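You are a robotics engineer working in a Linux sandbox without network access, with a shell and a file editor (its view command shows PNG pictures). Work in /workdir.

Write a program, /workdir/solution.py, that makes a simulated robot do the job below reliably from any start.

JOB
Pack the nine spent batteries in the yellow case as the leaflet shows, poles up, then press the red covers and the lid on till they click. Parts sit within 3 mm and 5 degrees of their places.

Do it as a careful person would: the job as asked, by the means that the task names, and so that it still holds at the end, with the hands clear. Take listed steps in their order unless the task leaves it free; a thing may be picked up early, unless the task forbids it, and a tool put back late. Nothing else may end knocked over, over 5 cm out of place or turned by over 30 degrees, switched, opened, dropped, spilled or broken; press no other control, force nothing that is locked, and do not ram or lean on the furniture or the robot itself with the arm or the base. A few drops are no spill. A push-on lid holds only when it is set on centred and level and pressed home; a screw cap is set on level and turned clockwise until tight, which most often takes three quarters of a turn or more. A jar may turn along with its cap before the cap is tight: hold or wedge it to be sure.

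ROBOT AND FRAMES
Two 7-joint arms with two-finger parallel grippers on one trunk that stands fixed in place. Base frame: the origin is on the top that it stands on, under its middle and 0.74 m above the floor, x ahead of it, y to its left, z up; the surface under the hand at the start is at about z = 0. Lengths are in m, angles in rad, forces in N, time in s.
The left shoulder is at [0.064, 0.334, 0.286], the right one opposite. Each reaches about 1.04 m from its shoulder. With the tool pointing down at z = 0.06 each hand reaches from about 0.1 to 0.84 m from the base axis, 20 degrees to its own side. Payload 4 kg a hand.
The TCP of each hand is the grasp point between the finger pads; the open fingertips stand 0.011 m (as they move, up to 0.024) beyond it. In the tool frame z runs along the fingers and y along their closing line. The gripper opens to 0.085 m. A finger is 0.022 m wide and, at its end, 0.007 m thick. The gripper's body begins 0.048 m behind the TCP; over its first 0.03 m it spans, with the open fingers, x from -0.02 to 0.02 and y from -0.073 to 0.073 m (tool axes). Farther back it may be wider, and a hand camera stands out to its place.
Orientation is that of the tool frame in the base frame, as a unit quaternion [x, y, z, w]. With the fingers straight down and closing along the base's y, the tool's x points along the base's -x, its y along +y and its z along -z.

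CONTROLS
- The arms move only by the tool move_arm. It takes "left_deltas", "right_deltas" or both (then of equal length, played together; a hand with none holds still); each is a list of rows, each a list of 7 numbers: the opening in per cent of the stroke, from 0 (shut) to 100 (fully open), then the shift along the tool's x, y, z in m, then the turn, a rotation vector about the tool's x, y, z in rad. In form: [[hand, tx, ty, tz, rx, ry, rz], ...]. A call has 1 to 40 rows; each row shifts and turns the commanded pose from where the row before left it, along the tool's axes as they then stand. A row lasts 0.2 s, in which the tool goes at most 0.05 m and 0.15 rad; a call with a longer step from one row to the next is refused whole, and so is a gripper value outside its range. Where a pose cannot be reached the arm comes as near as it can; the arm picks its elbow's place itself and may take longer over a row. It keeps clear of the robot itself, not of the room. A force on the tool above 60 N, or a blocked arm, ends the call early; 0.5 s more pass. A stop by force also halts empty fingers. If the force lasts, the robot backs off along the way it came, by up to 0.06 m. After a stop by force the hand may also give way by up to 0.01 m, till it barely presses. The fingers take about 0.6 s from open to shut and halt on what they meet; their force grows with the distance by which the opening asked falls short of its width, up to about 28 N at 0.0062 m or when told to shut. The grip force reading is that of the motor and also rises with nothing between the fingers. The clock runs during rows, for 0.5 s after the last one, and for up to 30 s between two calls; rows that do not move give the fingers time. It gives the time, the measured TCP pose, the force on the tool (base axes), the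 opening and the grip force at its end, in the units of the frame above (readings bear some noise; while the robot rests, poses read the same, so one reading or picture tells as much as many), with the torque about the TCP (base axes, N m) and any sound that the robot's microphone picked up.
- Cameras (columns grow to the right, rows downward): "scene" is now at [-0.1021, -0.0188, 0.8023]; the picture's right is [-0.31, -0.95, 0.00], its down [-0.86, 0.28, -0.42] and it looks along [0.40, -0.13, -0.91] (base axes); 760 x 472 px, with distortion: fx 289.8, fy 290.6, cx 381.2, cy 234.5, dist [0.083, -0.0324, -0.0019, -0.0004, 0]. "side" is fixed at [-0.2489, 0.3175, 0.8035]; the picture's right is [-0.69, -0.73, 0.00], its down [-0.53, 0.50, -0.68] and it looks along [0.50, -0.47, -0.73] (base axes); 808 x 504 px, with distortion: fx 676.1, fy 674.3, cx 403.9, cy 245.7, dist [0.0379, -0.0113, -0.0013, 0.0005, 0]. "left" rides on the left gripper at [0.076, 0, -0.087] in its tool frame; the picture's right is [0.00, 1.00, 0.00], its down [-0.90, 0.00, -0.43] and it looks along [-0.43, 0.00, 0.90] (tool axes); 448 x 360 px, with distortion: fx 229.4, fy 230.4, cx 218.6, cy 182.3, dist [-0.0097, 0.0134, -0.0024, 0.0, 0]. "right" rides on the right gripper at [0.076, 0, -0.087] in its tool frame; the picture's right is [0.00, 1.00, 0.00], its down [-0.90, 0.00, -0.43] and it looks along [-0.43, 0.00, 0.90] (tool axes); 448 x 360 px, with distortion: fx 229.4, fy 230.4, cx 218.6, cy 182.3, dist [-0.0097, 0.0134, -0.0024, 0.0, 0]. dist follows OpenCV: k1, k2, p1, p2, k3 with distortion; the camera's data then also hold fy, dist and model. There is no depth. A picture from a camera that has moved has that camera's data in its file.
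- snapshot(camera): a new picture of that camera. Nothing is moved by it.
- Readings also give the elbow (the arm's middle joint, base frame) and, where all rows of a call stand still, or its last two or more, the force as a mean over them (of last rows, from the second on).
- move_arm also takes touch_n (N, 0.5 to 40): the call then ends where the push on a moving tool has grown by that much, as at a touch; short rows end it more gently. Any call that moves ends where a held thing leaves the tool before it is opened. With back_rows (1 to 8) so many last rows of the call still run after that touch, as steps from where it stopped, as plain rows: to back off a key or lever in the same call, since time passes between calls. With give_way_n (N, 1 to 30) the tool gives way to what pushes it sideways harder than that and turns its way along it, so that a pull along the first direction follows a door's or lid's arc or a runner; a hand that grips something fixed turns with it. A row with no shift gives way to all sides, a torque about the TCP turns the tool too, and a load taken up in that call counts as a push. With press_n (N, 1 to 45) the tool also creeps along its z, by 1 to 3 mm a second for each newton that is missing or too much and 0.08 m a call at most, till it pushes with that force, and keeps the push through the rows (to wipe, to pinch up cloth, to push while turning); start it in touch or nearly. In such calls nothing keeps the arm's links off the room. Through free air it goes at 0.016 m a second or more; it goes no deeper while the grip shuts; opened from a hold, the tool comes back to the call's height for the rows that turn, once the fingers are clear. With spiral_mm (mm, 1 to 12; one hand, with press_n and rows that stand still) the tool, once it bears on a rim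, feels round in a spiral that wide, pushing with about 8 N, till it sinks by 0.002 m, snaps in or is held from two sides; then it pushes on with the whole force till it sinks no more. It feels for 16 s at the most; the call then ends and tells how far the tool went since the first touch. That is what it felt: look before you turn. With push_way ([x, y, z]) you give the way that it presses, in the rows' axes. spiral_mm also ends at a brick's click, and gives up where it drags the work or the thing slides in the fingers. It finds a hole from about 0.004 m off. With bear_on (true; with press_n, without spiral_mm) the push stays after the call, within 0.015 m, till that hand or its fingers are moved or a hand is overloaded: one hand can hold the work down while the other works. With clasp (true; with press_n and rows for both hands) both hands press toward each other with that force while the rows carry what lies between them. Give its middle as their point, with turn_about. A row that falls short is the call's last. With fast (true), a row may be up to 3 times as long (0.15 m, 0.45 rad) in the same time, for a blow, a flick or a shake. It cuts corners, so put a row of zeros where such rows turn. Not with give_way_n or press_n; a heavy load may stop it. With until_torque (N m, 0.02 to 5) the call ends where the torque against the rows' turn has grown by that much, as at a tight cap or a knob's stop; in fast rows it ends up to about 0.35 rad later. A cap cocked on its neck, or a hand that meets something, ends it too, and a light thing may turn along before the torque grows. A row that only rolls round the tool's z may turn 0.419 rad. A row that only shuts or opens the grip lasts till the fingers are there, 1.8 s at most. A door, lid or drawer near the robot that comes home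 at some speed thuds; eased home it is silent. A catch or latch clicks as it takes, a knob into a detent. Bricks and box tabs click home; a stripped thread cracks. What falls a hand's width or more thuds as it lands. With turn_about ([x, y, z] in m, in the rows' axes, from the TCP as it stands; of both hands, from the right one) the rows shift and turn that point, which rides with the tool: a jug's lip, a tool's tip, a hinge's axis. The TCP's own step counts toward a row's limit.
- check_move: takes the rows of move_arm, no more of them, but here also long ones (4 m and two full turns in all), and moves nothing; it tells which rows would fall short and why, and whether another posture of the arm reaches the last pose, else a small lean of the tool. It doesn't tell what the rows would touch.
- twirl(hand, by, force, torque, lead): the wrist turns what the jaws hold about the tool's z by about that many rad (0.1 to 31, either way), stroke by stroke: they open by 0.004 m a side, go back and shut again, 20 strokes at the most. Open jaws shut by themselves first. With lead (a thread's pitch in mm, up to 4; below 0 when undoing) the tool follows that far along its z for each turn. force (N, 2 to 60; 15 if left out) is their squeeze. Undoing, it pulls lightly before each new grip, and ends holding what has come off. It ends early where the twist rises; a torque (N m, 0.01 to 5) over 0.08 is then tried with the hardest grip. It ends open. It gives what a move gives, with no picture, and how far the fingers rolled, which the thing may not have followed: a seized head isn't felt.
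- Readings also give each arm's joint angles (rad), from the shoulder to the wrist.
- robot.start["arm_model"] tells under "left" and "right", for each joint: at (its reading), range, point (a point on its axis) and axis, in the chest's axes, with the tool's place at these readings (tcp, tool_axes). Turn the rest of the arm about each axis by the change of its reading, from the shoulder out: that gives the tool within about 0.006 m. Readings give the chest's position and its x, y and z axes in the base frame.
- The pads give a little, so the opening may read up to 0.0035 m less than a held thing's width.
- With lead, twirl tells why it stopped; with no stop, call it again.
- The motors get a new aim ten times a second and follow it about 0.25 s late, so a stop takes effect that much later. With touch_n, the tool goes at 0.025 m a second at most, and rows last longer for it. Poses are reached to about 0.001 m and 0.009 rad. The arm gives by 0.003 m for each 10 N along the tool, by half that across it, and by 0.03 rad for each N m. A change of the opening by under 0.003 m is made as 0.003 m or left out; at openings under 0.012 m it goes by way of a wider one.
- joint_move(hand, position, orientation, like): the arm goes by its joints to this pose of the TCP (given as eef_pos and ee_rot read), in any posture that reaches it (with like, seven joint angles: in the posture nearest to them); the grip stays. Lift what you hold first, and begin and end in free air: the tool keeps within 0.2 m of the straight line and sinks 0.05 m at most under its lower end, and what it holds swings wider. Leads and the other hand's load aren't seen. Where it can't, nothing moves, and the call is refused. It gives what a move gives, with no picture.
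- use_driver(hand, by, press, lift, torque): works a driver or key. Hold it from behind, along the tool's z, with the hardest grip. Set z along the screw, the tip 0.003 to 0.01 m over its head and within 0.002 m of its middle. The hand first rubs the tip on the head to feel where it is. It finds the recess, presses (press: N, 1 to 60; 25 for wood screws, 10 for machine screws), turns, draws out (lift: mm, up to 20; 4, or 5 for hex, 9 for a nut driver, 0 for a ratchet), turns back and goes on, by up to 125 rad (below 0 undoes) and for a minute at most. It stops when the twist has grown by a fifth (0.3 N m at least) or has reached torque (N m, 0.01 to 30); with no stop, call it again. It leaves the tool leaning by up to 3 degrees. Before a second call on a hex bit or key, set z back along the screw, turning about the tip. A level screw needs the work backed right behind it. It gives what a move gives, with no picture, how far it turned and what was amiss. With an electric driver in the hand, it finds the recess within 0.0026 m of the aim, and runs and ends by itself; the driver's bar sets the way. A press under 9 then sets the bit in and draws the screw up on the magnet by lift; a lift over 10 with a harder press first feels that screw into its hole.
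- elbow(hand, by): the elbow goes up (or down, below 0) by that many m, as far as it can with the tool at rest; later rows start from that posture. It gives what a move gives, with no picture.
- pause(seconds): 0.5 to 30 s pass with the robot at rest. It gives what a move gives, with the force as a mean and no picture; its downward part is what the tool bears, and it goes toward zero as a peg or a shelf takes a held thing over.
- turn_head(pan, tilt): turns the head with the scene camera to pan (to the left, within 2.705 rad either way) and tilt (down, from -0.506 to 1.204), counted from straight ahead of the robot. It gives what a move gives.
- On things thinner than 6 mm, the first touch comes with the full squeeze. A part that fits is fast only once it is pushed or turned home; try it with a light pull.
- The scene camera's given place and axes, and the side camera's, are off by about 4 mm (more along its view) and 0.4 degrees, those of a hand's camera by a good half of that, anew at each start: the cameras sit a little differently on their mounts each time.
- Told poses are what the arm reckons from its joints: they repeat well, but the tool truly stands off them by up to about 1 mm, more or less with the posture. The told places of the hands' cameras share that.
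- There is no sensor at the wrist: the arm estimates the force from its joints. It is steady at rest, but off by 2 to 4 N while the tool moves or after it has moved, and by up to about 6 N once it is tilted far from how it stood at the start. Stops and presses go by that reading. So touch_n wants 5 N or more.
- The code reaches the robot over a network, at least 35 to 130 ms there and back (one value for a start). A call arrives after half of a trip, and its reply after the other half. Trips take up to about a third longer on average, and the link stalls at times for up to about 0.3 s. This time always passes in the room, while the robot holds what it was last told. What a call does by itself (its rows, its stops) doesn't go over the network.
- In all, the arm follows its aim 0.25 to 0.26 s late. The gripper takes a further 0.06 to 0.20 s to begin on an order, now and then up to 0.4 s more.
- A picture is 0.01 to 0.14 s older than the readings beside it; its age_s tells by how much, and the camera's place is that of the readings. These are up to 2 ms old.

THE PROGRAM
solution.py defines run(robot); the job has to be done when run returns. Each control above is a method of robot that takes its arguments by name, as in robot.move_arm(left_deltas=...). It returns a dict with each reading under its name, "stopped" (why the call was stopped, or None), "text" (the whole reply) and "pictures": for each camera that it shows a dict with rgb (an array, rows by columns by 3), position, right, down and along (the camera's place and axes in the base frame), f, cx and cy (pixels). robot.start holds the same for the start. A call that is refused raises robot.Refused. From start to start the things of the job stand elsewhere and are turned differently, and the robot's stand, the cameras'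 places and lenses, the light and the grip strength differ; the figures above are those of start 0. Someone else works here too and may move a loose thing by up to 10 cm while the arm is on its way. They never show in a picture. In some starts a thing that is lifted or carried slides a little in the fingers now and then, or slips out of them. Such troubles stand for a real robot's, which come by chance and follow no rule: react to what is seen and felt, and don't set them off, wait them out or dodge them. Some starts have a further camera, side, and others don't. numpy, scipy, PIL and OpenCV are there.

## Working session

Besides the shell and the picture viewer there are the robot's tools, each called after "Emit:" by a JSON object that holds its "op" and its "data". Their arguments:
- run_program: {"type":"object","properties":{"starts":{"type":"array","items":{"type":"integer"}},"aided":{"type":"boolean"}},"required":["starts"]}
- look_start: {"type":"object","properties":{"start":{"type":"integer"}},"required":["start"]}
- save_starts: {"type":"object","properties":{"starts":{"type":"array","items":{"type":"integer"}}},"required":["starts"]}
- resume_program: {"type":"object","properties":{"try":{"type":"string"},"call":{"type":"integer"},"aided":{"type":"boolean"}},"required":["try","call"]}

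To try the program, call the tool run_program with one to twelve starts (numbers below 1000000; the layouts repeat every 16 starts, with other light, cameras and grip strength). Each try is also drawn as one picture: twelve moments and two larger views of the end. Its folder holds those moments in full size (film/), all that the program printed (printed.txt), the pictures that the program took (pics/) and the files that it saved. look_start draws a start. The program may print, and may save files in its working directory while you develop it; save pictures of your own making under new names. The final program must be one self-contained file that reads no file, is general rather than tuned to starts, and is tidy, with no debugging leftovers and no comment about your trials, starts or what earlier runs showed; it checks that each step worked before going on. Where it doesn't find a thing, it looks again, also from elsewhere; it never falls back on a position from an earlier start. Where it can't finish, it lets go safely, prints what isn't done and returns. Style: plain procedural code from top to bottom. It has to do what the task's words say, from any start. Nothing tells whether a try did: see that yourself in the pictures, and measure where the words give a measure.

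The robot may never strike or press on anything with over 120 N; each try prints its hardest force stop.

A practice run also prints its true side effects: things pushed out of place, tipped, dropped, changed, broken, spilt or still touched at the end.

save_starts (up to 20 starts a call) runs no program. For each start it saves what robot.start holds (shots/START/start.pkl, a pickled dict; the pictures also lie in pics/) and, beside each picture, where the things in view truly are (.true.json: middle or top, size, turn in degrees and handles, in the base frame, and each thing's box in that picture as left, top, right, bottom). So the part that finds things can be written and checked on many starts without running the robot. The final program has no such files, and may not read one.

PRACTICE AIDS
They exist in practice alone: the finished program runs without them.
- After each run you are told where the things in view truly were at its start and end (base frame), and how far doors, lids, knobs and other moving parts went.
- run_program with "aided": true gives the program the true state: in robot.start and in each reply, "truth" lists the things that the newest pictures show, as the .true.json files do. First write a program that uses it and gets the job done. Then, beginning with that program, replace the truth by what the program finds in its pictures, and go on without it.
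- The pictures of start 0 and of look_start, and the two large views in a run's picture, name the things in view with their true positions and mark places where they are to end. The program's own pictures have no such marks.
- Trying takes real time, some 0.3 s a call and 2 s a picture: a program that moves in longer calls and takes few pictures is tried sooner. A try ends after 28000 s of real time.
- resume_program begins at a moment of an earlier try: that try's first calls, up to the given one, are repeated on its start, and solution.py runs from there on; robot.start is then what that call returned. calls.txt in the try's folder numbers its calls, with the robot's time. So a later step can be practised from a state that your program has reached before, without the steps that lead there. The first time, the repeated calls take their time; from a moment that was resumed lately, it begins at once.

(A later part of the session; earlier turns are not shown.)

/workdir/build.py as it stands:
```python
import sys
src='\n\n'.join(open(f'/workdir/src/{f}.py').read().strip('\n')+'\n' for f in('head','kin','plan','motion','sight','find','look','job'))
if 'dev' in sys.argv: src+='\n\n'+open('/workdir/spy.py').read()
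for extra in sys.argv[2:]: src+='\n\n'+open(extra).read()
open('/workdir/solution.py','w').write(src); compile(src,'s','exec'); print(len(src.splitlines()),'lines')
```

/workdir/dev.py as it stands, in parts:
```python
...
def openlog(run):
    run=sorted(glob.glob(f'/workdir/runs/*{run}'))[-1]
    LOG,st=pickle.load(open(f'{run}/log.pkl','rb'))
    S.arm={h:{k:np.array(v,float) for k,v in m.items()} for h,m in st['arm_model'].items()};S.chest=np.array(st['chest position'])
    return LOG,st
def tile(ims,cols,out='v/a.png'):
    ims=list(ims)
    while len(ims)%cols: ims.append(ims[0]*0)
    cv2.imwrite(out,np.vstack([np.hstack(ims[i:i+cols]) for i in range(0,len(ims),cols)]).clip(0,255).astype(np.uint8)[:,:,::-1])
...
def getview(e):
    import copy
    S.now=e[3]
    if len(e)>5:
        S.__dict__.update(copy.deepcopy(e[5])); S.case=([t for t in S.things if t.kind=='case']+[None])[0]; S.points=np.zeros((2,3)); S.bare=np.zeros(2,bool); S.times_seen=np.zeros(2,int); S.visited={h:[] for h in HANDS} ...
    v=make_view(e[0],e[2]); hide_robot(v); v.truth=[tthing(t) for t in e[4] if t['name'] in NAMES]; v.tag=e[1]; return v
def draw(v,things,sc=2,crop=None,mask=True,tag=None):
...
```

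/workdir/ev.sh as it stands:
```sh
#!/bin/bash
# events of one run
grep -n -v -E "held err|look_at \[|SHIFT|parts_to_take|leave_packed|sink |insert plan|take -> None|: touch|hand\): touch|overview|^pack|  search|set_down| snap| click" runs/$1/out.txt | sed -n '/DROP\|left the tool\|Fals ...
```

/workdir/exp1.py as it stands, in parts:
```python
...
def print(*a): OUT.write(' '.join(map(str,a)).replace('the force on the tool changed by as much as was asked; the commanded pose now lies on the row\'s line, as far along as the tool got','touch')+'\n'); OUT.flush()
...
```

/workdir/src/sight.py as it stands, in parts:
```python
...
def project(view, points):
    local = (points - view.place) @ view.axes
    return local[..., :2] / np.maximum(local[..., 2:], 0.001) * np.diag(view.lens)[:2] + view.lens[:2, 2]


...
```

```bash
cd /workdir && ls runs | grep 035; ls runs/035_start3006 runs/035_start3009 2>&1 | head; df -h /workdir | tail -1; du -sh runs; free -g | head -2; ./ev.sh 035_start3005 | head -70
```

```text
035_start3004
035_start3005
035_start3006
035_start3007
035_start3008
035_start3009
035_start3010
035_start3011
035_start3012
035_start3013
035_start3014
035_start3015
runs/035_start3006:
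out.txt
pics
printed.txt
solution.py

runs/035_start3009:
out.txt
pics
printed.txt
/dev/vda        252G   11G   71G  13% /
8.8G	runs
               total        used        free      shared  buff/cache   available
Mem:               3           0           3           0           0           3
48: # 98 joint_move r [345.4 -32.1 154.1] F [-0.1, 0.5, 0.1] w 0.0 stopped (right hand): the held thing left the tool; the commanded pose is
49: NO TRAVEL right [ 0.81 0.424 0.009 1.861 -0.005 0.852 -1.517] [ 0.747 0.273 -0.002 2.129 0.001 0.739 -1.775]
50: find_dropped D [ 0.345 -0.032 0.154] # 100 cpu 9
58: pic37 NEW D[352 261 16]up0 m0.52 d0.24 err[ 1.6 -0.9 0.5] tilt90
59: insert -> False
61: examine pic40 D[352 261 16]up0 m0.52 -> D[352 261 16]up0 m0.38 err[ 1.5 -0.1 0.5] tilt90
71: relay D[352 261 16]up0 # 152 cpu 13
73: close_in D[352 261 16]up0 plan(right lean 39 cost 6.8) # 157 cpu 13
75: close_in -> False
78: relay D[353 260 16]up0 # 163 cpu 14
80: close_in D[353 260 16]up0 plan(right lean 39 cost 6.2) # 164 cpu 17
82: close_in -> False
85: relay D[353 260 16]up0 # 170 cpu 17
91: examine pic55 D[300 69 16]up-0 m0.60 -> D[296 72 16]up0 m0.43 err[1 0.9 0.5] tilt90
92: relay D[296 72 16]up0 # 197 cpu 20
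94: close_in D[296 72 16]up0 plan(left lean 39 cost 7.0) # 202 cpu 20
98: examine pic61 D[120 109 30]up1 m0.59 -> D[124 108 30]up1 m0.41 err[1.2 0.7 0.5] tilt0
101: pic63 NEW D[191 178 30]up1 m0.47 d0.20 err[ 0.7 -0.1 0.5] tilt0
102: pic63 GONE D[124 108 30]up1 err[67.1 69.7 0.5] tilt0
103: close_in -> False
106: examine pic66 D[191 178 30]up1 m0.47 -> D[190 177 30]up1 m0.39 err[1.2 0.3 0.5] tilt0
110: # 258 joint_move r [260 95.3 153.9] F [1.6, -1.5, -0.9] w 0.0 stopped (right hand): the held thing left the tool; the commanded pose is
111: NO TRAVEL right [ 1.131 0.536 0 1.66 0.005 0.944 -2.26 ] [ 0.628 0.218 -0.002 2.212 0.001 0.712 -2.703]
112: find_dropped D [0.26 0.095 0.154] # 260 cpu 24
114: pic70 NEW D[287 140 16]up0 m0.49 d0.27 err[ 0.5 -0.2 0.5] tilt90
117: examine pic75 D[287 139 16]up0 m0.66 -> D[287 139 16]up0 m0.45 err[0.7 0.4 0.5] tilt90
118: insert -> False
120: relay D[287 139 16]up0 # 278 cpu 26
122: close_in D[287 139 16]up0 plan(left lean 39 cost 6.3) # 283 cpu 26
126: examine pic81 D[420 99 30]up1 m0.63 -> D[415 98 30]up1 m0.38 err[0.8 0.4 0.5] tilt0
196: # 466 move_arm SPIRAL r [237 -64.7 74.3] F [-3.5, -10.1, 10.5] w 0.0221 
204: # 485 joint_move l [ 167.1 -108.2 121.1] F [0.6, 0.6, 0.8] w 0.0 stopped (left hand): the held thing left the tool; the commanded pose 
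205: NO TRAVEL left [ 1.316 0.552 -0.021 1.766 0.019 0.822 -0.387] [ 1.194 0.612 -0.001 1.645 0 0.885 0.357]
206: find_dropped cover [ 0.167 -0.108 0.121] # 487 cpu 101
208: pic125 NEW cover[ 169 -122 6]up1 m0.52 d0.25 err[1.2 0.4 0.5] tilt180 yaw-3
211: examine pic130 cover[ 169 -122 6]up1 m0.52 -> cover[ 171 -122 6]up-1 m0.47 err[-0.4 0.4 0.5] tilt180 yaw1
212: insert -> False
214: relay cover[ 167 -453 6]up1 # 505 cpu 103
219: examine pic136 cover[ 230 -401 6]up1 m0.63 -> cover[ 230 -400 6]up1 m0.65 err[0.3 0.7 0.5] tilt0 yaw1
223: # 548 joint_move l [ 233 -355.3 123.6] F [0.4, 0.2, 0.4] w 0.0 stopped (left hand): the held thing left the tool; the commanded pose is
224: NO TRAVEL left [ 1.304 0.962 -0.017 0.935 -0.01 1.037 0.119] [ 1.155 0.509 0.024 1.871 -0.176 0.578 0.554]
225: find_dropped cover [ 0.233 -0.355 0.124] # 550 cpu 106
227: pic140 NEW cover[ 235 -367 6]up-1 m0.66 d0.26 err[1.7 1.6 0.5] tilt0 yaw1
230: examine pic145 cover[ 236 -366 6]up-1 m0.60 -> cover[ 236 -366 6]up1 m0.61 err[0.8 0.7 0.5] tilt0 yaw-1
231: insert -> False
243: relay cover[ 132 -368 6]up1 # 594 cpu 108
245: close_in cover[ 132 -368 6]up1 plan(right lean 39 cost 7.6) # 599 cpu 110
249: examine pic156 cover[350 89 6]up1 m0.66 -> cover[347 89 6]up1 m0.50 err[0.9 1.3 0.5] tilt0 yaw-0
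260: relay cover[ 171 -122 6]up-1 # 648 cpu 112
266: examine pic167 cover[390 89 6]up-1 m0.62 -> cover[389 88 6]up-1 m0.64 err[0.3 0.1 0.5] tilt180 yaw-1
267: relay cover[389 88 6]up-1 # 678 cpu 115
269: close_in cover[389 88 6]up-1 plan(left lean 39 cost 5.7) # 680 cpu 122
273: examine pic173 cover[220 109 15]up-0 m0.71 -> cover[222 110 15]up-0 m0.55 err[0.5 0.3 0.5] tilt90 yaw3
274: relay cover[222 110 15]up-0 # 704 cpu 123
278: relay cover[222 110 15]up-0 # 704 cpu 132
282: relay cover[222 110 15]up-0 # 704 cpu 149
288: examine pic179 cover[360 89 15]up0 m0.69 -> cover[358 90 15]up0 m0.62 err[0.4 0.8 0.5] tilt90 yaw-1
289: relay cover[358 90 15]up0 # 733 cpu 152
291: close_in cover[358 90 15]up0 plan(left lean 39 cost 7.8) # 738 cpu 152
295: examine pic185 cover[220 119 6]up1 m0.57 -> cover[222 119 6]up1 m0.46 err[0.5 0.1 0.5] tilt0 yaw1
303: press_home cover[ 240 -234 53]up1 # 783 cpu 154
306: find_case_again # 788 cpu 154
311: pic194 DOUBT lid[ 432 -112 42]up1 err[ 0.4 -0.2 0.5] tilt0 yaw-1
317:finish # 810 cpu 154
318:END calls 812 time 1549.6 cpu 154
```

```bash
cd /workdir && for s in 3006 3009; do wc -l runs/035_start$s/out.txt; tail -n 5 runs/035_start$s/out.txt | cut -c1-170; cat runs/035_start$s/printed.txt | tail -5; ls runs/035_start$s/pics | wc -l; done; sed -n 71,90p runs/035_start3005/out.txt | sed 's/  */ /g' | cut -c1-130; cat > t53.py <<'EOF'
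exec(open('dev.py').read())
LOG,_=openlog('035_start3005'); ims=[]
for i,e in enumerate(LOG[:56]):
    if e[0]=='scene' or i<8: continue
    v=getview(e); u=project(v,np.array([.35,.24,.01])); d=np.linalg.norm(v.place-[.35,.24,.01])
    if 40<u[0]<408 and 30<u[1]<290 and d<.45: ims.append(cv2.resize(draw(v,[],1,mask=False,tag=str(i)),(336,270)))
print(len(ims)); tile(ims[:12],4)
EOF
python3 t53.py
```

```text
143 runs/035_start3006/out.txt
 parts_to_take block # 303 cpu 22
   examine pic83 block[ 420. -281.   23.]up1 m0.40 -> block[ 421. -283.   24.]up1 m0.44 err[ 0.2 -0.2  0. ] tilt0 yaw-1
 take block[ 421. -283.   24.]up1 [114] # 312 cpu 23
  close_in block[ 421. -283.   24.]up1 plan(left lean 12 cost 3.8) # 314 cpu 23
 insert plan(left lean 12 cost 3.8) 3 # 322 cpu 26
184
173 runs/035_start3009/out.txt
  leave_packed right [0.    0.    0.087] 3  # 323 cpu 28
pack cover 0 # 327 cpu 28
 parts_to_take cover # 327 cpu 28
 take cover[ 252. -669.    6.]up1 [160] # 327 cpu 28
  close_in cover[ 252. -669.    6.]up1 plan(right lean 12 cost 3.2) # 329 cpu 28
194
 relay large cell[352. 261. 16.]up0 # 152 cpu 13
 take large cell[352. 261. 16.]up0 [220] # 152 cpu 13
 close_in large cell[352. 261. 16.]up0 plan(right lean 39 cost 6.8) # 157 cpu 13
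 # 162 move_arm r [345.9 257.1 36.9] F [0.8, 0.1, 3.4] w 0.0512 stopped in row 7 (right hand): touch 
 close_in -> False
 take -> None
 parts_to_take large cell # 163 cpu 14
 relay large cell[353. 260. 16.]up0 # 163 cpu 14
 take large cell[353. 260. 16.]up0 [244] # 163 cpu 14
 close_in large cell[353. 260. 16.]up0 plan(right lean 39 cost 6.2) # 164 cpu 17
 # 169 move_arm r [340. 252.7 36.9] F [1.8, -0.6, 3.7] w 0.0512 stopped in row 6 (right hand): touch 
 close_in -> False
 take -> None
 parts_to_take large cell # 170 cpu 17
 relay large cell[353. 260. 16.]up0 # 170 cpu 17
 take large cell[353. 260. 16.]up0 [484] # 170 cpu 19
 close_in large cell[353. 260. 16.]up0 plan(right lean 0 cost 0.5) # 173 cpu 19
 set_down right ns # 181 cpu 19
 # 185 move_arm r [300.3 69.6 20.7] F [-0.6, -1.9, 1.8] w 0.0611 stopped in row 5 (right hand): touch 
 parts_to_take large cell # 188 cpu 19
18
```

View /workdir/v/a.png

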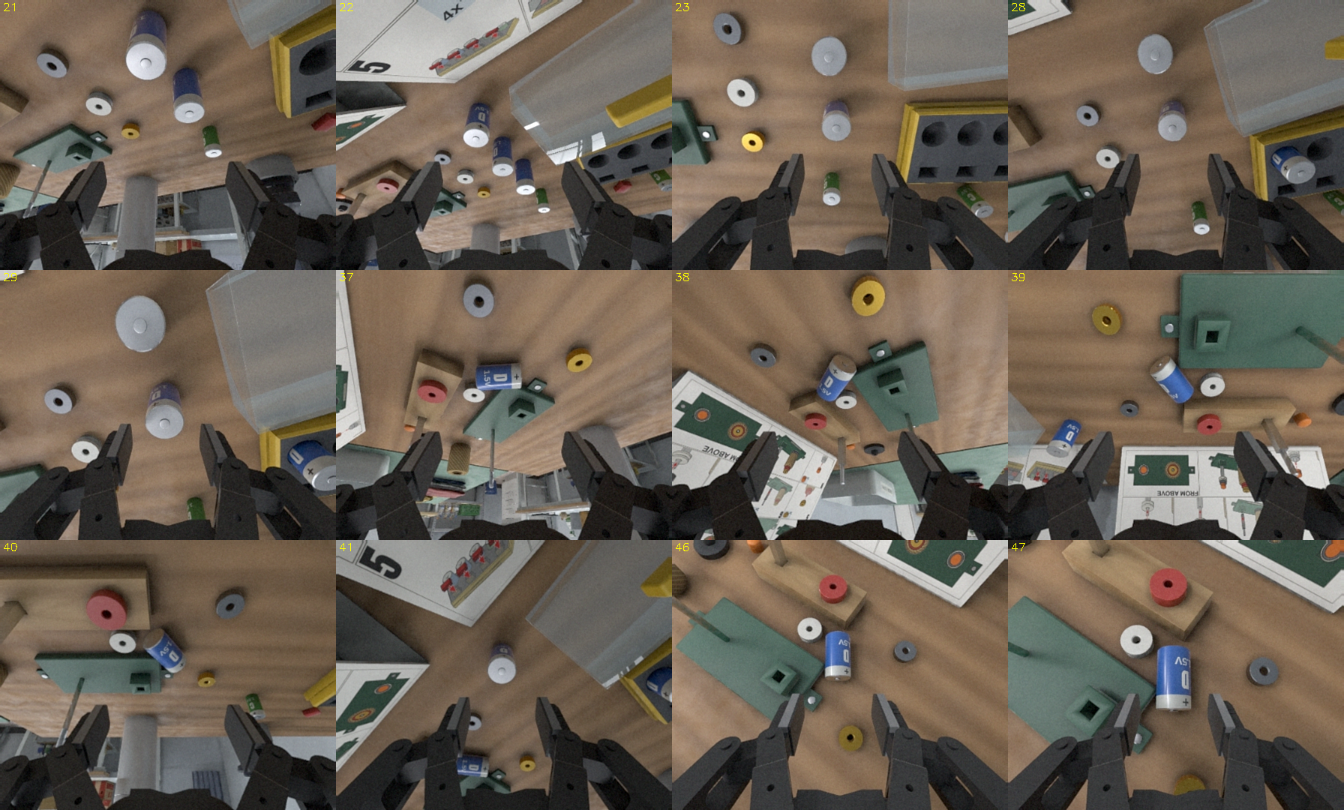

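```bash
cd /workdir && python3 build.py && wc -l solution.py && diff solution.py safe_v2.py; df -h . | tail -1; free -m
```

```text
1776 lines
1776 solution.py
1688,1689c1688,1689
<     kind, just_found = thing.kind, False
<     for _ in range(5):
---
>     kind = thing.kind
>     for _ in range(4):
1694,1696c1694,1696
<         if kind != 'lid' and not just_found and not check_case(look(hand)):
<             station, just_found = None, find_case_again()
<             if just_found:
---
>         if kind != 'lid' and not check_case(look(hand)):
>             station = None
>             if find_case_again():
1699c1699
<         S.clicked, just_found = False, False
---
>         S.clicked = False
/dev/vda        252G   11G   71G  13% /
               total        used        free      shared  buff/cache   available
Mem:            3984         390        3160          13         678        3594
Swap:              0           0           0
```

```bash
cd /workdir && sed -n 1,420p solution.py
```

```text
"""Packs nine batteries into their case, presses the four pole covers on and closes the lid.

The head's camera gives the room and the case's rough place. The hands' cameras are calibrated on the case and
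find the parts by their colours and edges. Each part is taken by the arm that reaches it best, lowered into its
place by feel and checked by sight or by its click. A part that has dropped is looked for and set upright again.
"""
from itertools import islice, product
from types import SimpleNamespace

import cv2
import numpy as np
from scipy.sparse.csgraph import dijkstra
from scipy.spatial import cKDTree
from scipy.spatial.transform import Rotation

UP = np.array([0.0, 0.0, 1.0])

# ---------------------------------------------------------------- the robot

HANDS = ('left', 'right')
STROKE = 0.085
PARKED = np.array([0, -0.15, 0, 0.8, 0, 1.4, 0.0])
SWIVELS = np.radians([0, -25, 25, -50, 50])
# Balls along an arm: between two joints, share of the way, the hinge they flank, how far off, radius.
ARM_BALLS = [(1, 3, 0.0, 1, 0.025, 0.052), (1, 3, 0.17, 1, 0.027, 0.047), (1, 3, 0.33, 1, 0.012, 0.048), (1, 3, 0.5, 1, 0, 0.05),
             (1, 3, 0.67, 3, 0.012, 0.048), (1, 3, 0.83, 3, 0.027, 0.047), (1, 3, 1.0, 3, 0.025, 0.052),
             (3, 5, 0.22, 3, 0.027, 0.044), (3, 5, 0.44, 3, 0.012, 0.04), (3, 5, 0.64, 3, 0, 0.04), (3, 5, 0.82, 5, 0.018, 0.038),
             (3, 5, 1.0, 5, 0.02, 0.04), (5, 6, 0.3, 5, 0.018, 0.038), (5, 6, 0.56, 5, 0, 0.04), (5, 6, 0.8, 5, 0, 0.04)]
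# About how far a camera's mount and a told pose are off: three shifts and three turns.
MOUNT_ERROR, POSE_ERROR = [0.0025] * 3 + [0.004] * 3, [0.001] * 3 + [0.003] * 3

# ---------------------------------------------------------------- the parts

CELLS = ('large cell', 'medium cell')
# Half sizes along a part's own axes; z points to the poles.
HALF = {'large cell': np.array([0.0165, 0.0165, 0.0305]), 'medium cell': np.array([0.013, 0.013, 0.025]),
        'block': np.array([0.013, 0.0085, 0.024]), 'cover': np.array([0.0155, 0.011, 0.0065]),
        'lid': np.array([0.1205, 0.0605, 0.0425]), 'case': np.array([0.1205, 0.0605, 0.0165])}
HANDLE_WIDTH = 0.016
LEAFLET_SLOPE = 1.05
# The places in the case, along its own x and y, in the leaflet's order.
PLACES = {'large cell': [(-0.088, 0.027), (-0.041, 0.027), (0.006, 0.027)], 'medium cell': [(0.05, 0.027), (0.09, 0.027)],
          'block': [(x, -0.034) for x in (-0.084, -0.028, 0.028, 0.084)],
          'cover': [(x, -0.034) for x in (-0.084, -0.028, 0.028, 0.084)], 'lid': [(0.0, 0.0)]}
# Height of a part's underside when it is home, and when it first meets what it goes into.
SEAT = {'large cell': 0.008, 'medium cell': 0.008, 'block': 0.008, 'cover': 0.047, 'lid': 0.016}
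MOUTH = {'large cell': 0.0323, 'medium cell': 0.0323, 'block': 0.0323, 'cover': 0.056, 'lid': 0.0323}
# The push that takes a part home.
PRESS = {'cover': 20, 'lid': 28}

# ---------------------------------------------------------------- handling

# How high above an upright part's underside the fingertips end.
TIP_HEIGHT = {'large cell': 0.031, 'medium cell': 0.029, 'block': 0.029, 'cover': 0.0025, 'lid': 0.068}
# How much wider than a part the fingers open to take it and to let it go.
PICK_SPARE = {'large cell': 0.018, 'medium cell': 0.018, 'block': 0.016, 'cover': 0.014, 'lid': 0.02}
RELEASE_SPARE = 0.009
CARRY_HEIGHT = 0.095
# Grasps in the order in which they are tried: leans in degrees, offsets along the part, whether by the corners.
PACKING = [([0],), ([-12, 12],), ([-24, 24],)]
RIGHTING = [([-51, -45, -39, 39, 45, 51], [-0.012, -0.007, -0.003, 0, 0.003, 0.007, 0.012])]
SHIFTING = [([-26, -13, 0, 13, 26],), (np.linspace(-52, 52, 17), [-0.007, 0, 0.007]), (np.linspace(-52, 52, 9), [-0.006, 0, 0.006], True)]
# The gap kept to the walls and leaflets; it shrinks for a part that has been out of reach again and again.
ROOM_MARGIN = 0.008
# Ways for the tool out of a narrow place.
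LIFTS = [(0, 0, 0.05), (0, 0, 0.12), (0, 0, 0.22), (-0.07, 0, 0.03), (-0.14, 0, 0.08)]

# ---------------------------------------------------------------- seeing

# The colours by which a thing is first spotted, and about how high up it shows them.
SEED_COLOURS = {'large cell': ['blue'], 'medium cell': ['green'], 'block': ['spot', 'slate'],
                'cover': ['red'], 'lid': ['yellow'], 'case': ['slate']}
MARK_HEIGHT = {'large cell': 0.028, 'medium cell': 0.023, 'block': 0.04, 'cover': 0.008, 'lid': 0.078, 'case': 0.032}
# The match that shows a new thing, a part that is still where it was seen before, and a likeness worth a closer look.
NEW_MATCH = {'large cell': 0.23, 'medium cell': 0.3, 'block': 0.3, 'cover': 0.3, 'lid': 0.3, 'case': 0.22}
SAME_MATCH = {'large cell': 0.14, 'medium cell': 0.14, 'block': 0.2, 'cover': 0.22, 'lid': 0.18}
FAINT_MATCH = 0.17
# Leans of the tool for looking straight down and for looking from the side.
STEEP, OBLIQUE = (-0.1, 0.2), (0.3, 0.5)
# How far from a hand's camera parts are told apart, and how far from the case they are looked for.
SIGHT, WORK_ZONE = 0.45, 0.45

# All that is known of the robot and the table; begin() fills it.
S = SimpleNamespace()


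class Unfinished(Exception):
    """The job cannot be carried on."""


# ---------------------------------------------------------------- kinematics

def unit(vectors):
    return vectors / np.maximum(np.linalg.norm(vectors, axis=-1, keepdims=True), 1e-12)


def turn_z(angle):
    c, s = np.cos(angle), np.sin(angle)
    return np.array([[c, -s, 0.0], [s, c, 0.0], [0.0, 0.0, 1.0]])


def turn_y(angle):
    c, s = np.cos(angle), np.sin(angle)
    return np.array([[c, 0.0, s], [0.0, 1.0, 0.0], [-s, 0.0, c]])


def tool_axes(yaw, lean=0.0):
    """Tool pointing down, its camera looking toward yaw; lean swings the fingertips that way."""
    return turn_z(yaw) @ turn_y(-lean) @ np.diag([-1.0, 1.0, -1.0])


def forward(hand, q):
    """Joint points, joint axes, TCP and tool axes for each row of joint angles."""
    model = S.arm[hand]
    q = np.atleast_2d(q)
    rot, origin = np.tile(np.eye(3), (len(q), 1, 1)), np.tile(S.chest, (len(q), 1))
    points, axes = [], []
    for i in range(7):
        point, axis = model['point'][i], model['axis'][i] / np.linalg.norm(model['axis'][i])
        points.append(rot @ point + origin)
        axes.append(rot @ axis)
        cross = np.cross(np.eye(3), axis)
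        angle = (q[:, i] - model['at'][i])[:, None, None]
        rot = rot @ (np.eye(3) + np.sin(angle) * cross + (1 - np.cos(angle)) * (cross @ cross))
        origin = points[-1] - rot @ point
    return np.stack(points, 1), np.stack(axes, 1), rot @ model['tcp'] + origin, rot @ model['tool_axes'].T


def inverse(hand, q, place, axes, rounds=6):
    """Least-motion steps from each row of q to its tool pose. Gives the angles and which arrived."""
    q = np.array(np.atleast_2d(q), float)
    for i in range(rounds + 1):
        points, joint_axes, tcp, tool = forward(hand, q)
        miss = np.hstack([place - tcp, Rotation.from_matrix(axes @ tool.transpose(0, 2, 1)).as_rotvec()])
        if i == rounds:
            return q, (np.abs(miss) * [1, 1, 1, 0.3, 0.3, 0.3]).max(1) < 0.0006
        jacobian = np.concatenate([np.cross(joint_axes, tcp[:, None] - points), joint_axes], 2)
        gram = jacobian.transpose(0, 2, 1) @ jacobian + 1e-5 * np.eye(6)
        step = (jacobian @ np.linalg.solve(gram, miss[..., None]))[..., 0]
        q += step / np.maximum(1.0, np.abs(step).max(1, keepdims=True) / 0.3)


def postures(hand, place, axes):
    """Joint angles with the elbow swung to several sides for each tool pose, and the pose each belongs to."""
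    points, hinge, tcp, tool = (value[0] for value in forward(hand, np.zeros(7)))
    upper, fore = points[3, 2] - points[1, 2], points[5, 2] - points[3, 2]
    index = np.repeat(np.arange(len(place)), len(SWIVELS) * 2)
    swivel, flip = np.tile(np.array(list(product(SWIVELS, (1, -1)))), (len(place), 1)).T
    span = place[index] - axes[index, :, 2] * (tcp[2] - points[5, 2]) - [points[0, 0], points[0, 1], points[1, 2]]
    length = np.linalg.norm(span, axis=1, keepdims=True)
    side = unit(np.cross(span, [0, 0, 1.0]))
    outward = np.cos(swivel)[:, None] * np.cross(side, span / length) + np.sin(swivel)[:, None] * side
    along = np.clip((length ** 2 + upper ** 2 - fore ** 2) / (2 * length), -upper, upper - 0.001)
    elbow = along * span / length + np.sqrt(upper ** 2 - along ** 2) * outward
    rot, q = np.tile(np.eye(3), (len(index), 1, 1)), np.zeros((len(index), 7))
    for i, aim, sign in ((0, elbow, flip), (2, span - elbow, flip ** 2), (4, axes[index, :, 2], flip ** 2)):
        aim = unit(np.einsum('nji,nj->ni', rot, aim))
        bends_to = sign[:, None] * np.cross(hinge[i + 1], [0, 0, 1.0])
        q[:, i] = np.arctan2(np.cross(bends_to, aim) @ hinge[i], (bends_to * aim).sum(1))
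        q[:, i + 1] = sign * np.arccos(np.clip(aim[:, 2], -1, 1))
        for k in (i, i + 1):
            rot = rot @ Rotation.from_rotvec(q[:, k, None] * unit(hinge[k])).as_matrix()
    wanted = np.einsum('nji,nj->ni', rot, axes[index, :, 0])
    q[:, 6] = np.arctan2(np.cross(tool[:, 0], wanted) @ hinge[6], wanted @ tool[:, 0])
    keep = (np.abs(q[:, 2]) < 1.9) & (length[:, 0] < upper + fore) & (limit_room(hand, q) > -0.1)
    if not keep.any():
        return q[keep], index[keep]
    q, arrived = inverse(hand, q[keep], place[index[keep]], axes[index[keep]], 4)
    return q[arrived], index[keep][arrived]


def limit_room(hand, q):
    """How far each posture stays from the joints' ends, from the stretched arm and from the straight wrist."""
    low, high = S.arm[hand]['range'].T
    return np.min([(q - low).min(1), (high - q).min(1), q[:, 3] - 0.3, q[:, 5] - 0.05], 0)


# ---------------------------------------------------------------- the robot's shape

def tip_reach(opening):
    """How far the fingertips stand beyond the TCP."""
    return np.sqrt(0.0575 ** 2 - (opening / 2 - 0.0057) ** 2) - 0.0333


def hand_balls(opening):
    """Rows of x, y, z, radius in the tool frame that fill the gripper and its camera."""
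    half, tip = opening / 2, tip_reach(opening)
    knuckle = np.array([0.0552 + 0.081 * opening, -0.0635 - 0.28 * opening])
    elbow = np.array([half + 0.0255, tip - 0.051])
    balls = [(0, 0, -0.115, 0.04), (0, 0, -0.145, 0.04), (0.082, 0, -0.1, 0.021), (0.05, 0, -0.125, 0.015),
             (-0.046, 0, -0.1, 0.017), (-0.046, 0, -0.125, 0.017)]
    for side in (-1, 1):
        balls += [(x, side * (half + 0.004), tip - z, 0.0045) for x in (-0.0075, 0.0075) for z in (0.004, 0.014, 0.026)]
        balls += [(0, side * (half + 0.008), tip - 0.04, 0.0135), (0, side * (half + 0.004) * 0.7, -0.05, 0.019),
                  (0, side * 0.012, -0.085, 0.032), (0.058, side * 0.024, -0.165, 0.023)]
        balls += [(0, side * y, z, 0.013) for y, z in np.linspace(elbow - [0.004, 0], knuckle - [0.002, 0], 4)]
    return np.array(balls)


def robot_balls(hand, q, carried):
    """Centres (rows of q, balls, 3) and radii of the moving arm, then of the balls carried on the tool."""
    points, axes, tcp, tool = forward(hand, q)
    centres, radii = [], []
    for first, last, share, hinge, spread, radius in ARM_BALLS:
        middle = points[:, first] + share * (points[:, last] - points[:, first])
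        for side in (-spread, spread) if spread else (0.0,):
            centres.append(middle + side * axes[:, hinge])
            radii.append(radius)
    on_tool = tcp[:, None] + carried[:, :3] @ tool.transpose(0, 2, 1)
    return np.concatenate([np.stack(centres, 1), on_tool], 1), np.r_[radii, carried[:, 3]]


def prism(centre, half, radius=0.0, axes=np.eye(3)):
    """A box of these half sizes, widened by radius along its own x and y."""
    return np.r_[centre, half, radius, np.ravel(axes)]


def gaps(points, solid):
    """Distance from each point to a prism; below zero inside it."""
    local = np.abs((points - solid[:3]) @ solid[7:].reshape(3, 3)) - solid[3:6]
    x, y, z = local[..., 0], local[..., 1], local[..., 2]
    flat = np.hypot(np.maximum(x, 0), np.maximum(y, 0)) + np.minimum(np.maximum(x, y), 0) - solid[6]
    return np.hypot(np.maximum(flat, 0), np.maximum(z, 0)) + np.minimum(np.maximum(flat, z), 0)


def trunk_solids():
    """The arms' bases and the head's post."""
    solids = [prism([0, 0, 0.05], [0, 0, 0.05], 0.05), prism([-0.02, 0, 0.11], [0.085, 0.022, 0.013], 0.008),
              prism([-0.058, 0, 0.46], [0, 0, 0.35], 0.02, turn_y(-0.155)), prism([-0.11, 0, 0.8], [0, 0, 0.05], 0.08)]
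    for hand in HANDS:
        foot = S.arm[hand]['point'][0] + S.chest
        solids.append(prism([foot[0] - 0.005, foot[1], 0.13], [0.005, 0, 0.13], 0.047))
    return solids


def arm_solids(hand, q):
    """Three cylinders round an arm."""
    points, _, tcp, _ = forward(hand, q)
    solids = []
    for start, end, radius in ((points[0, 1], points[0, 3], 0.075), (points[0, 3], points[0, 5], 0.065), (points[0, 5], tcp[0], 0.1)):
        z = unit(end - start)
        x = unit(np.cross(z, [0.6, 0.8, 0.01]))
        half = np.linalg.norm(end - start) / 2 + 0.045
        solids.append(prism((start + end) / 2, [0, 0, half], radius, np.stack([x, np.cross(z, x), z], 1)))
    return solids


def widened(solid, margin):
    return solid + np.r_[0, 0, 0, 0, 0, margin, margin, np.zeros(9)]


def ball_slack(centres, radii, solids):
    """For each set of balls, the least gap to any solid, counted up to 5 cm."""
    least = np.full(len(centres), 0.05)
    low, high = centres.min(0) - radii[:, None], centres.max(0) + radii[:, None]
    middle, extent = (low + high) / 2, np.linalg.norm(high - low, axis=1) / 2
    for solid in solids:
        near = gaps(middle, solid) < extent + 0.05
        if near.any():
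            least = np.minimum(least, (gaps(centres[:, near], solid) - radii[near]).min(1))
    return least


def tool_slack(place, axes, carried, solids):
    """The least gap between the balls on the tool and the solids, for each tool pose."""
    return ball_slack(place[:, None] + carried[:, :3] @ axes.transpose(0, 2, 1), carried[:, 3], solids)


def arm_slack(hand, q, carried, solids):
    """The least gap between an arm and the solids or the robot itself, for each posture."""
    q = np.atleast_2d(q)
    centres, radii = robot_balls(hand, q, carried)
    own = [widened(solid, 0.008) for solid in trunk_solids()] + [widened(solid, 0.02) for solid in arm_solids(other(hand), S.resting[other(hand)])]
    least = np.minimum(ball_slack(centres[:, 2:], radii[2:], solids), ball_slack(centres[:, 6:], radii[6:], own))
    on_tool = slice(len(radii) - len(carried), None)
    to_shoulder = np.linalg.norm(centres[:, on_tool, None] - centres[:, None, :7], axis=3) - radii[on_tool, None] - radii[:7]
    return np.minimum(least, to_shoulder.min((1, 2)) - 0.008)


# ---------------------------------------------------------------- the things on the table

def make_thing(kind, place, axes):
    """A thing at a pose, with how well and from how far it was seen; home is its place in the case once it is packed."""
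    return SimpleNamespace(kind=kind, place=np.array(place, float), axes=np.array(axes, float), home=None,
                           match=0.0, sight=0.0, distance=1.0, view=None, doubted=False, examined=True, failures=0, tried=[])


def half_height(kind, axes):
    """Half of a part's extent from the table up."""
    if kind in CELLS:
        return abs(axes[2, 2]) * HALF[kind][2] + np.hypot(*axes[2, :2]) * HALF[kind][0]
    return np.abs(axes[2]) @ HALF[kind]


def is_upright(thing):
    return thing.axes[2, 2] > 0.97


def solids_of(thing):
    half = HALF[thing.kind]
    if thing.kind in CELLS:
        return [prism(thing.place, [0, 0, half[2]], half[0], thing.axes)]
    if thing.kind == 'lid':
        return [prism(thing.place - 0.01 * thing.axes[:, 2], half - [0, 0, 0.01], 0, thing.axes),
                prism(thing.place + 0.0325 * thing.axes[:, 2], [0.035, 0.008, 0.01], 0, thing.axes)]
    return [prism(thing.place, half, 0, thing.axes)]


def obstacles(skip=()):
    """All that a hand must keep clear of, with a margin, but for the things in skip."""
    solids = [prism([0, 0, -0.5], [3, 3, 0.5])] + [widened(solid, S.margin) for solid in S.room]
    if S.middle is not None:
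        edge = max([S.middle[1] + WORK_ZONE] + [thing.place[1] + 0.11 for thing in S.things])
        solids.append(prism([1.13, edge + 1, 0], [1, 1, 0.21]))
    for thing in S.things:
        if not any(thing is skipped for skipped in skip):
            solids += [widened(solid, 0.002 if thing is S.case or thing.home is not None else 0.003) for solid in solids_of(thing)]
    return solids


def headroom():
    """The layer over the table in which parts may stand that have not been seen yet."""
    return prism([0, 0, 0], [3, 3, 0.07 if missing('lid') <= 0 else 0.095])


def part_balls(kind):
    """Rows of x, y, z, radius in a part's frame that outline it."""
    half = HALF[kind]
    if kind in CELLS:
        return np.array([(0, 0, z * (half[2] - half[0]), half[0]) for z in (-1, 0, 1)]
                        + [(x * half[0] * 0.53, y * half[0] * 0.53, z * (half[2] - 0.004), 0.004) for x, y, z in product((-1, 1), repeat=3)])
    if kind == 'lid':
        return np.array([(x * 0.1105, y * 0.0505, z, 0.01) for x in np.linspace(-1, 1, 9) for y in (-1, 0, 1) for z in (-0.0325, 0.0125)])
    return np.array([(*(np.array(corner) * (half - 0.004)), 0.004) for corner in product((-1, 1), (-1, 1), (-1, 0, 1))])


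# ---------------------------------------------------------------- grasps

def in_case(kind, slot):
    """Where the middle of a part is when it is home."""
    x, y = PLACES[kind][slot]
    return (S.case.place + S.case.axes @ [x, y, 0]) * [1, 1, 0] + [0, 0, SEAT[kind] + HALF[kind][2]]


def grasps(thing, leans, offsets=(0,), askew=False):
    """Ways to take a part as it lies: the tool's place and axes in the part's frame, and the part's width.

    offsets shift the pads along the part; askew lets them take a box by its corners.
    """
    kind, found = thing.kind, []
    top = thing.place[2] + half_height(kind, thing.axes)
    bottom = 2 * thing.place[2] - top
    lowest = bottom + (TIP_HEIGHT[kind] if is_upright(thing) else max(0.0025, top - bottom - 0.02))
    all_round = [turn_z(angle)[:, 1] for angle in np.radians(np.arange(0, 360, 15))]
    if kind in CELLS and abs(thing.axes[2, 2]) > 0.97:
        lines = [(line, 2 * HALF[kind][0]) for line in all_round]
    elif kind in CELLS:
        lowest = bottom + 0.0025
        lines = [(sign * unit(np.cross(UP, thing.axes[:, 2])), 2 * HALF[kind][0]) for sign in (-1, 1)]
        lines += [(sign * thing.axes[:, 2], 2 * HALF[kind][2]) for sign in (-1, 1) if abs(thing.axes[2, 2]) < 0.25]
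    elif kind == 'lid':
        lines = [(sign * thing.axes[:, 1], HANDLE_WIDTH) for sign in (-1, 1)]
    elif askew:
        lines = [(line, round(2 * np.abs(line @ thing.axes) @ HALF[kind], 3)) for line in all_round]
    else:
        lines = [(sign * thing.axes[:, i], 2 * HALF[kind][i]) for i in range(3) for sign in (-1, 1) if abs(thing.axes[2, i]) < 0.25]
    pad = np.array([(x, 0, -z) for x in np.linspace(-0.011, 0.011, 12) for z in np.linspace(0, 0.036, 19)])
    for (line, width), lean, offset in product(lines, np.radians(leans), offsets):
        axes = tool_axes(np.arctan2(-line[0], line[1]), lean)
        points = (pad + [0, 0, tip_reach(width)]) @ axes.T
        height = lowest - points[:, 2].min()
        patch = points[points[:, 2] + height < top].mean(0)
        place = np.r_[thing.place[:2] - patch[:2], height] + offset * np.cross(UP, axes[:, 1])
        found.append(SimpleNamespace(place=thing.axes.T @ (place - thing.place), axes=thing.axes.T @ axes, width=width,
                                     least_width=0.012 if askew else width, cost=60 * abs(offset) + 1.5 * askew))
    return found


def load_balls(kind, grasp):
    """The balls of a hand that holds a part."""
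    balls = part_balls(kind)
    balls[:, :3] = (balls[:, :3] - grasp.place) @ grasp.axes
    return np.vstack([hand_balls(grasp.width), balls])


def carried_by(hand):
    return load_balls(S.held[0].kind, S.grip) if S.held and hand == S.working else hand_balls(S.opening[hand])


def posture_cost(q):
    """Grows as the elbow or the wrist straightens and as the elbow swings to the side."""
    return 2 * max(0, 0.9 - q[3]) + 0.6 * abs(np.sin(q[2]) * np.sin(q[1])) + 1.5 * max(0, 0.35 - q[5]) + 0.5 * max(0, abs(q[4]) - 1.6)


def stations(hand, thing, ways, poses, upward, solids, spare):
    """Clear postures for each way of holding a part at each of its poses, with the way in from above, cheapest first.

    upward tells whether the hand leaves straight up or back along its own z; spare is the added opening.
    """
    found = []
    for width in {way.width for way in ways}:
        pairs = [(i, pose) for i, way in enumerate(ways) if way.width == width for pose in poses(way)]
        if not pairs:
            continue
        place = np.array([pose[0] + pose[1] @ ways[i].place for i, pose in pairs])
        axes = np.array([pose[1] @ ways[i].axes for i, pose in pairs])
        lift = np.array([max(0.03, CARRY_HEIGHT - pose[0][2] + half_height(thing.kind, pose[1])) for _, pose in pairs])
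        out = lift[:, None] * (np.array([0, 0, 1.0]) if upward else axes[:, :, 2] / np.minimum(axes[:, 2:, 2], -0.6))
        balls = hand_balls(width + spare)
        fits = np.flatnonzero((axes[:, 2, 2] < -0.6) & (tool_slack(place, axes, balls, solids + trunk_solids()) > 0))
        if not len(fits):
            continue
        q, index = postures(hand, place[fits], axes[fits])
        index, room, limits = fits[index], np.full(len(q), 0.05), np.full(len(q), 1.0)
        for share in (0, 0.33, 0.67, 1):
            if not len(q):
                break
            q, arrived = inverse(hand, q, place[index] + share * out[index], axes[index], 3 if share else 0)
            limits = np.minimum(limits, limit_room(hand, q))
            room = np.minimum(room, arm_slack(hand, q, balls, solids[1:]) - (0.003 if share == 1 else 0))
```

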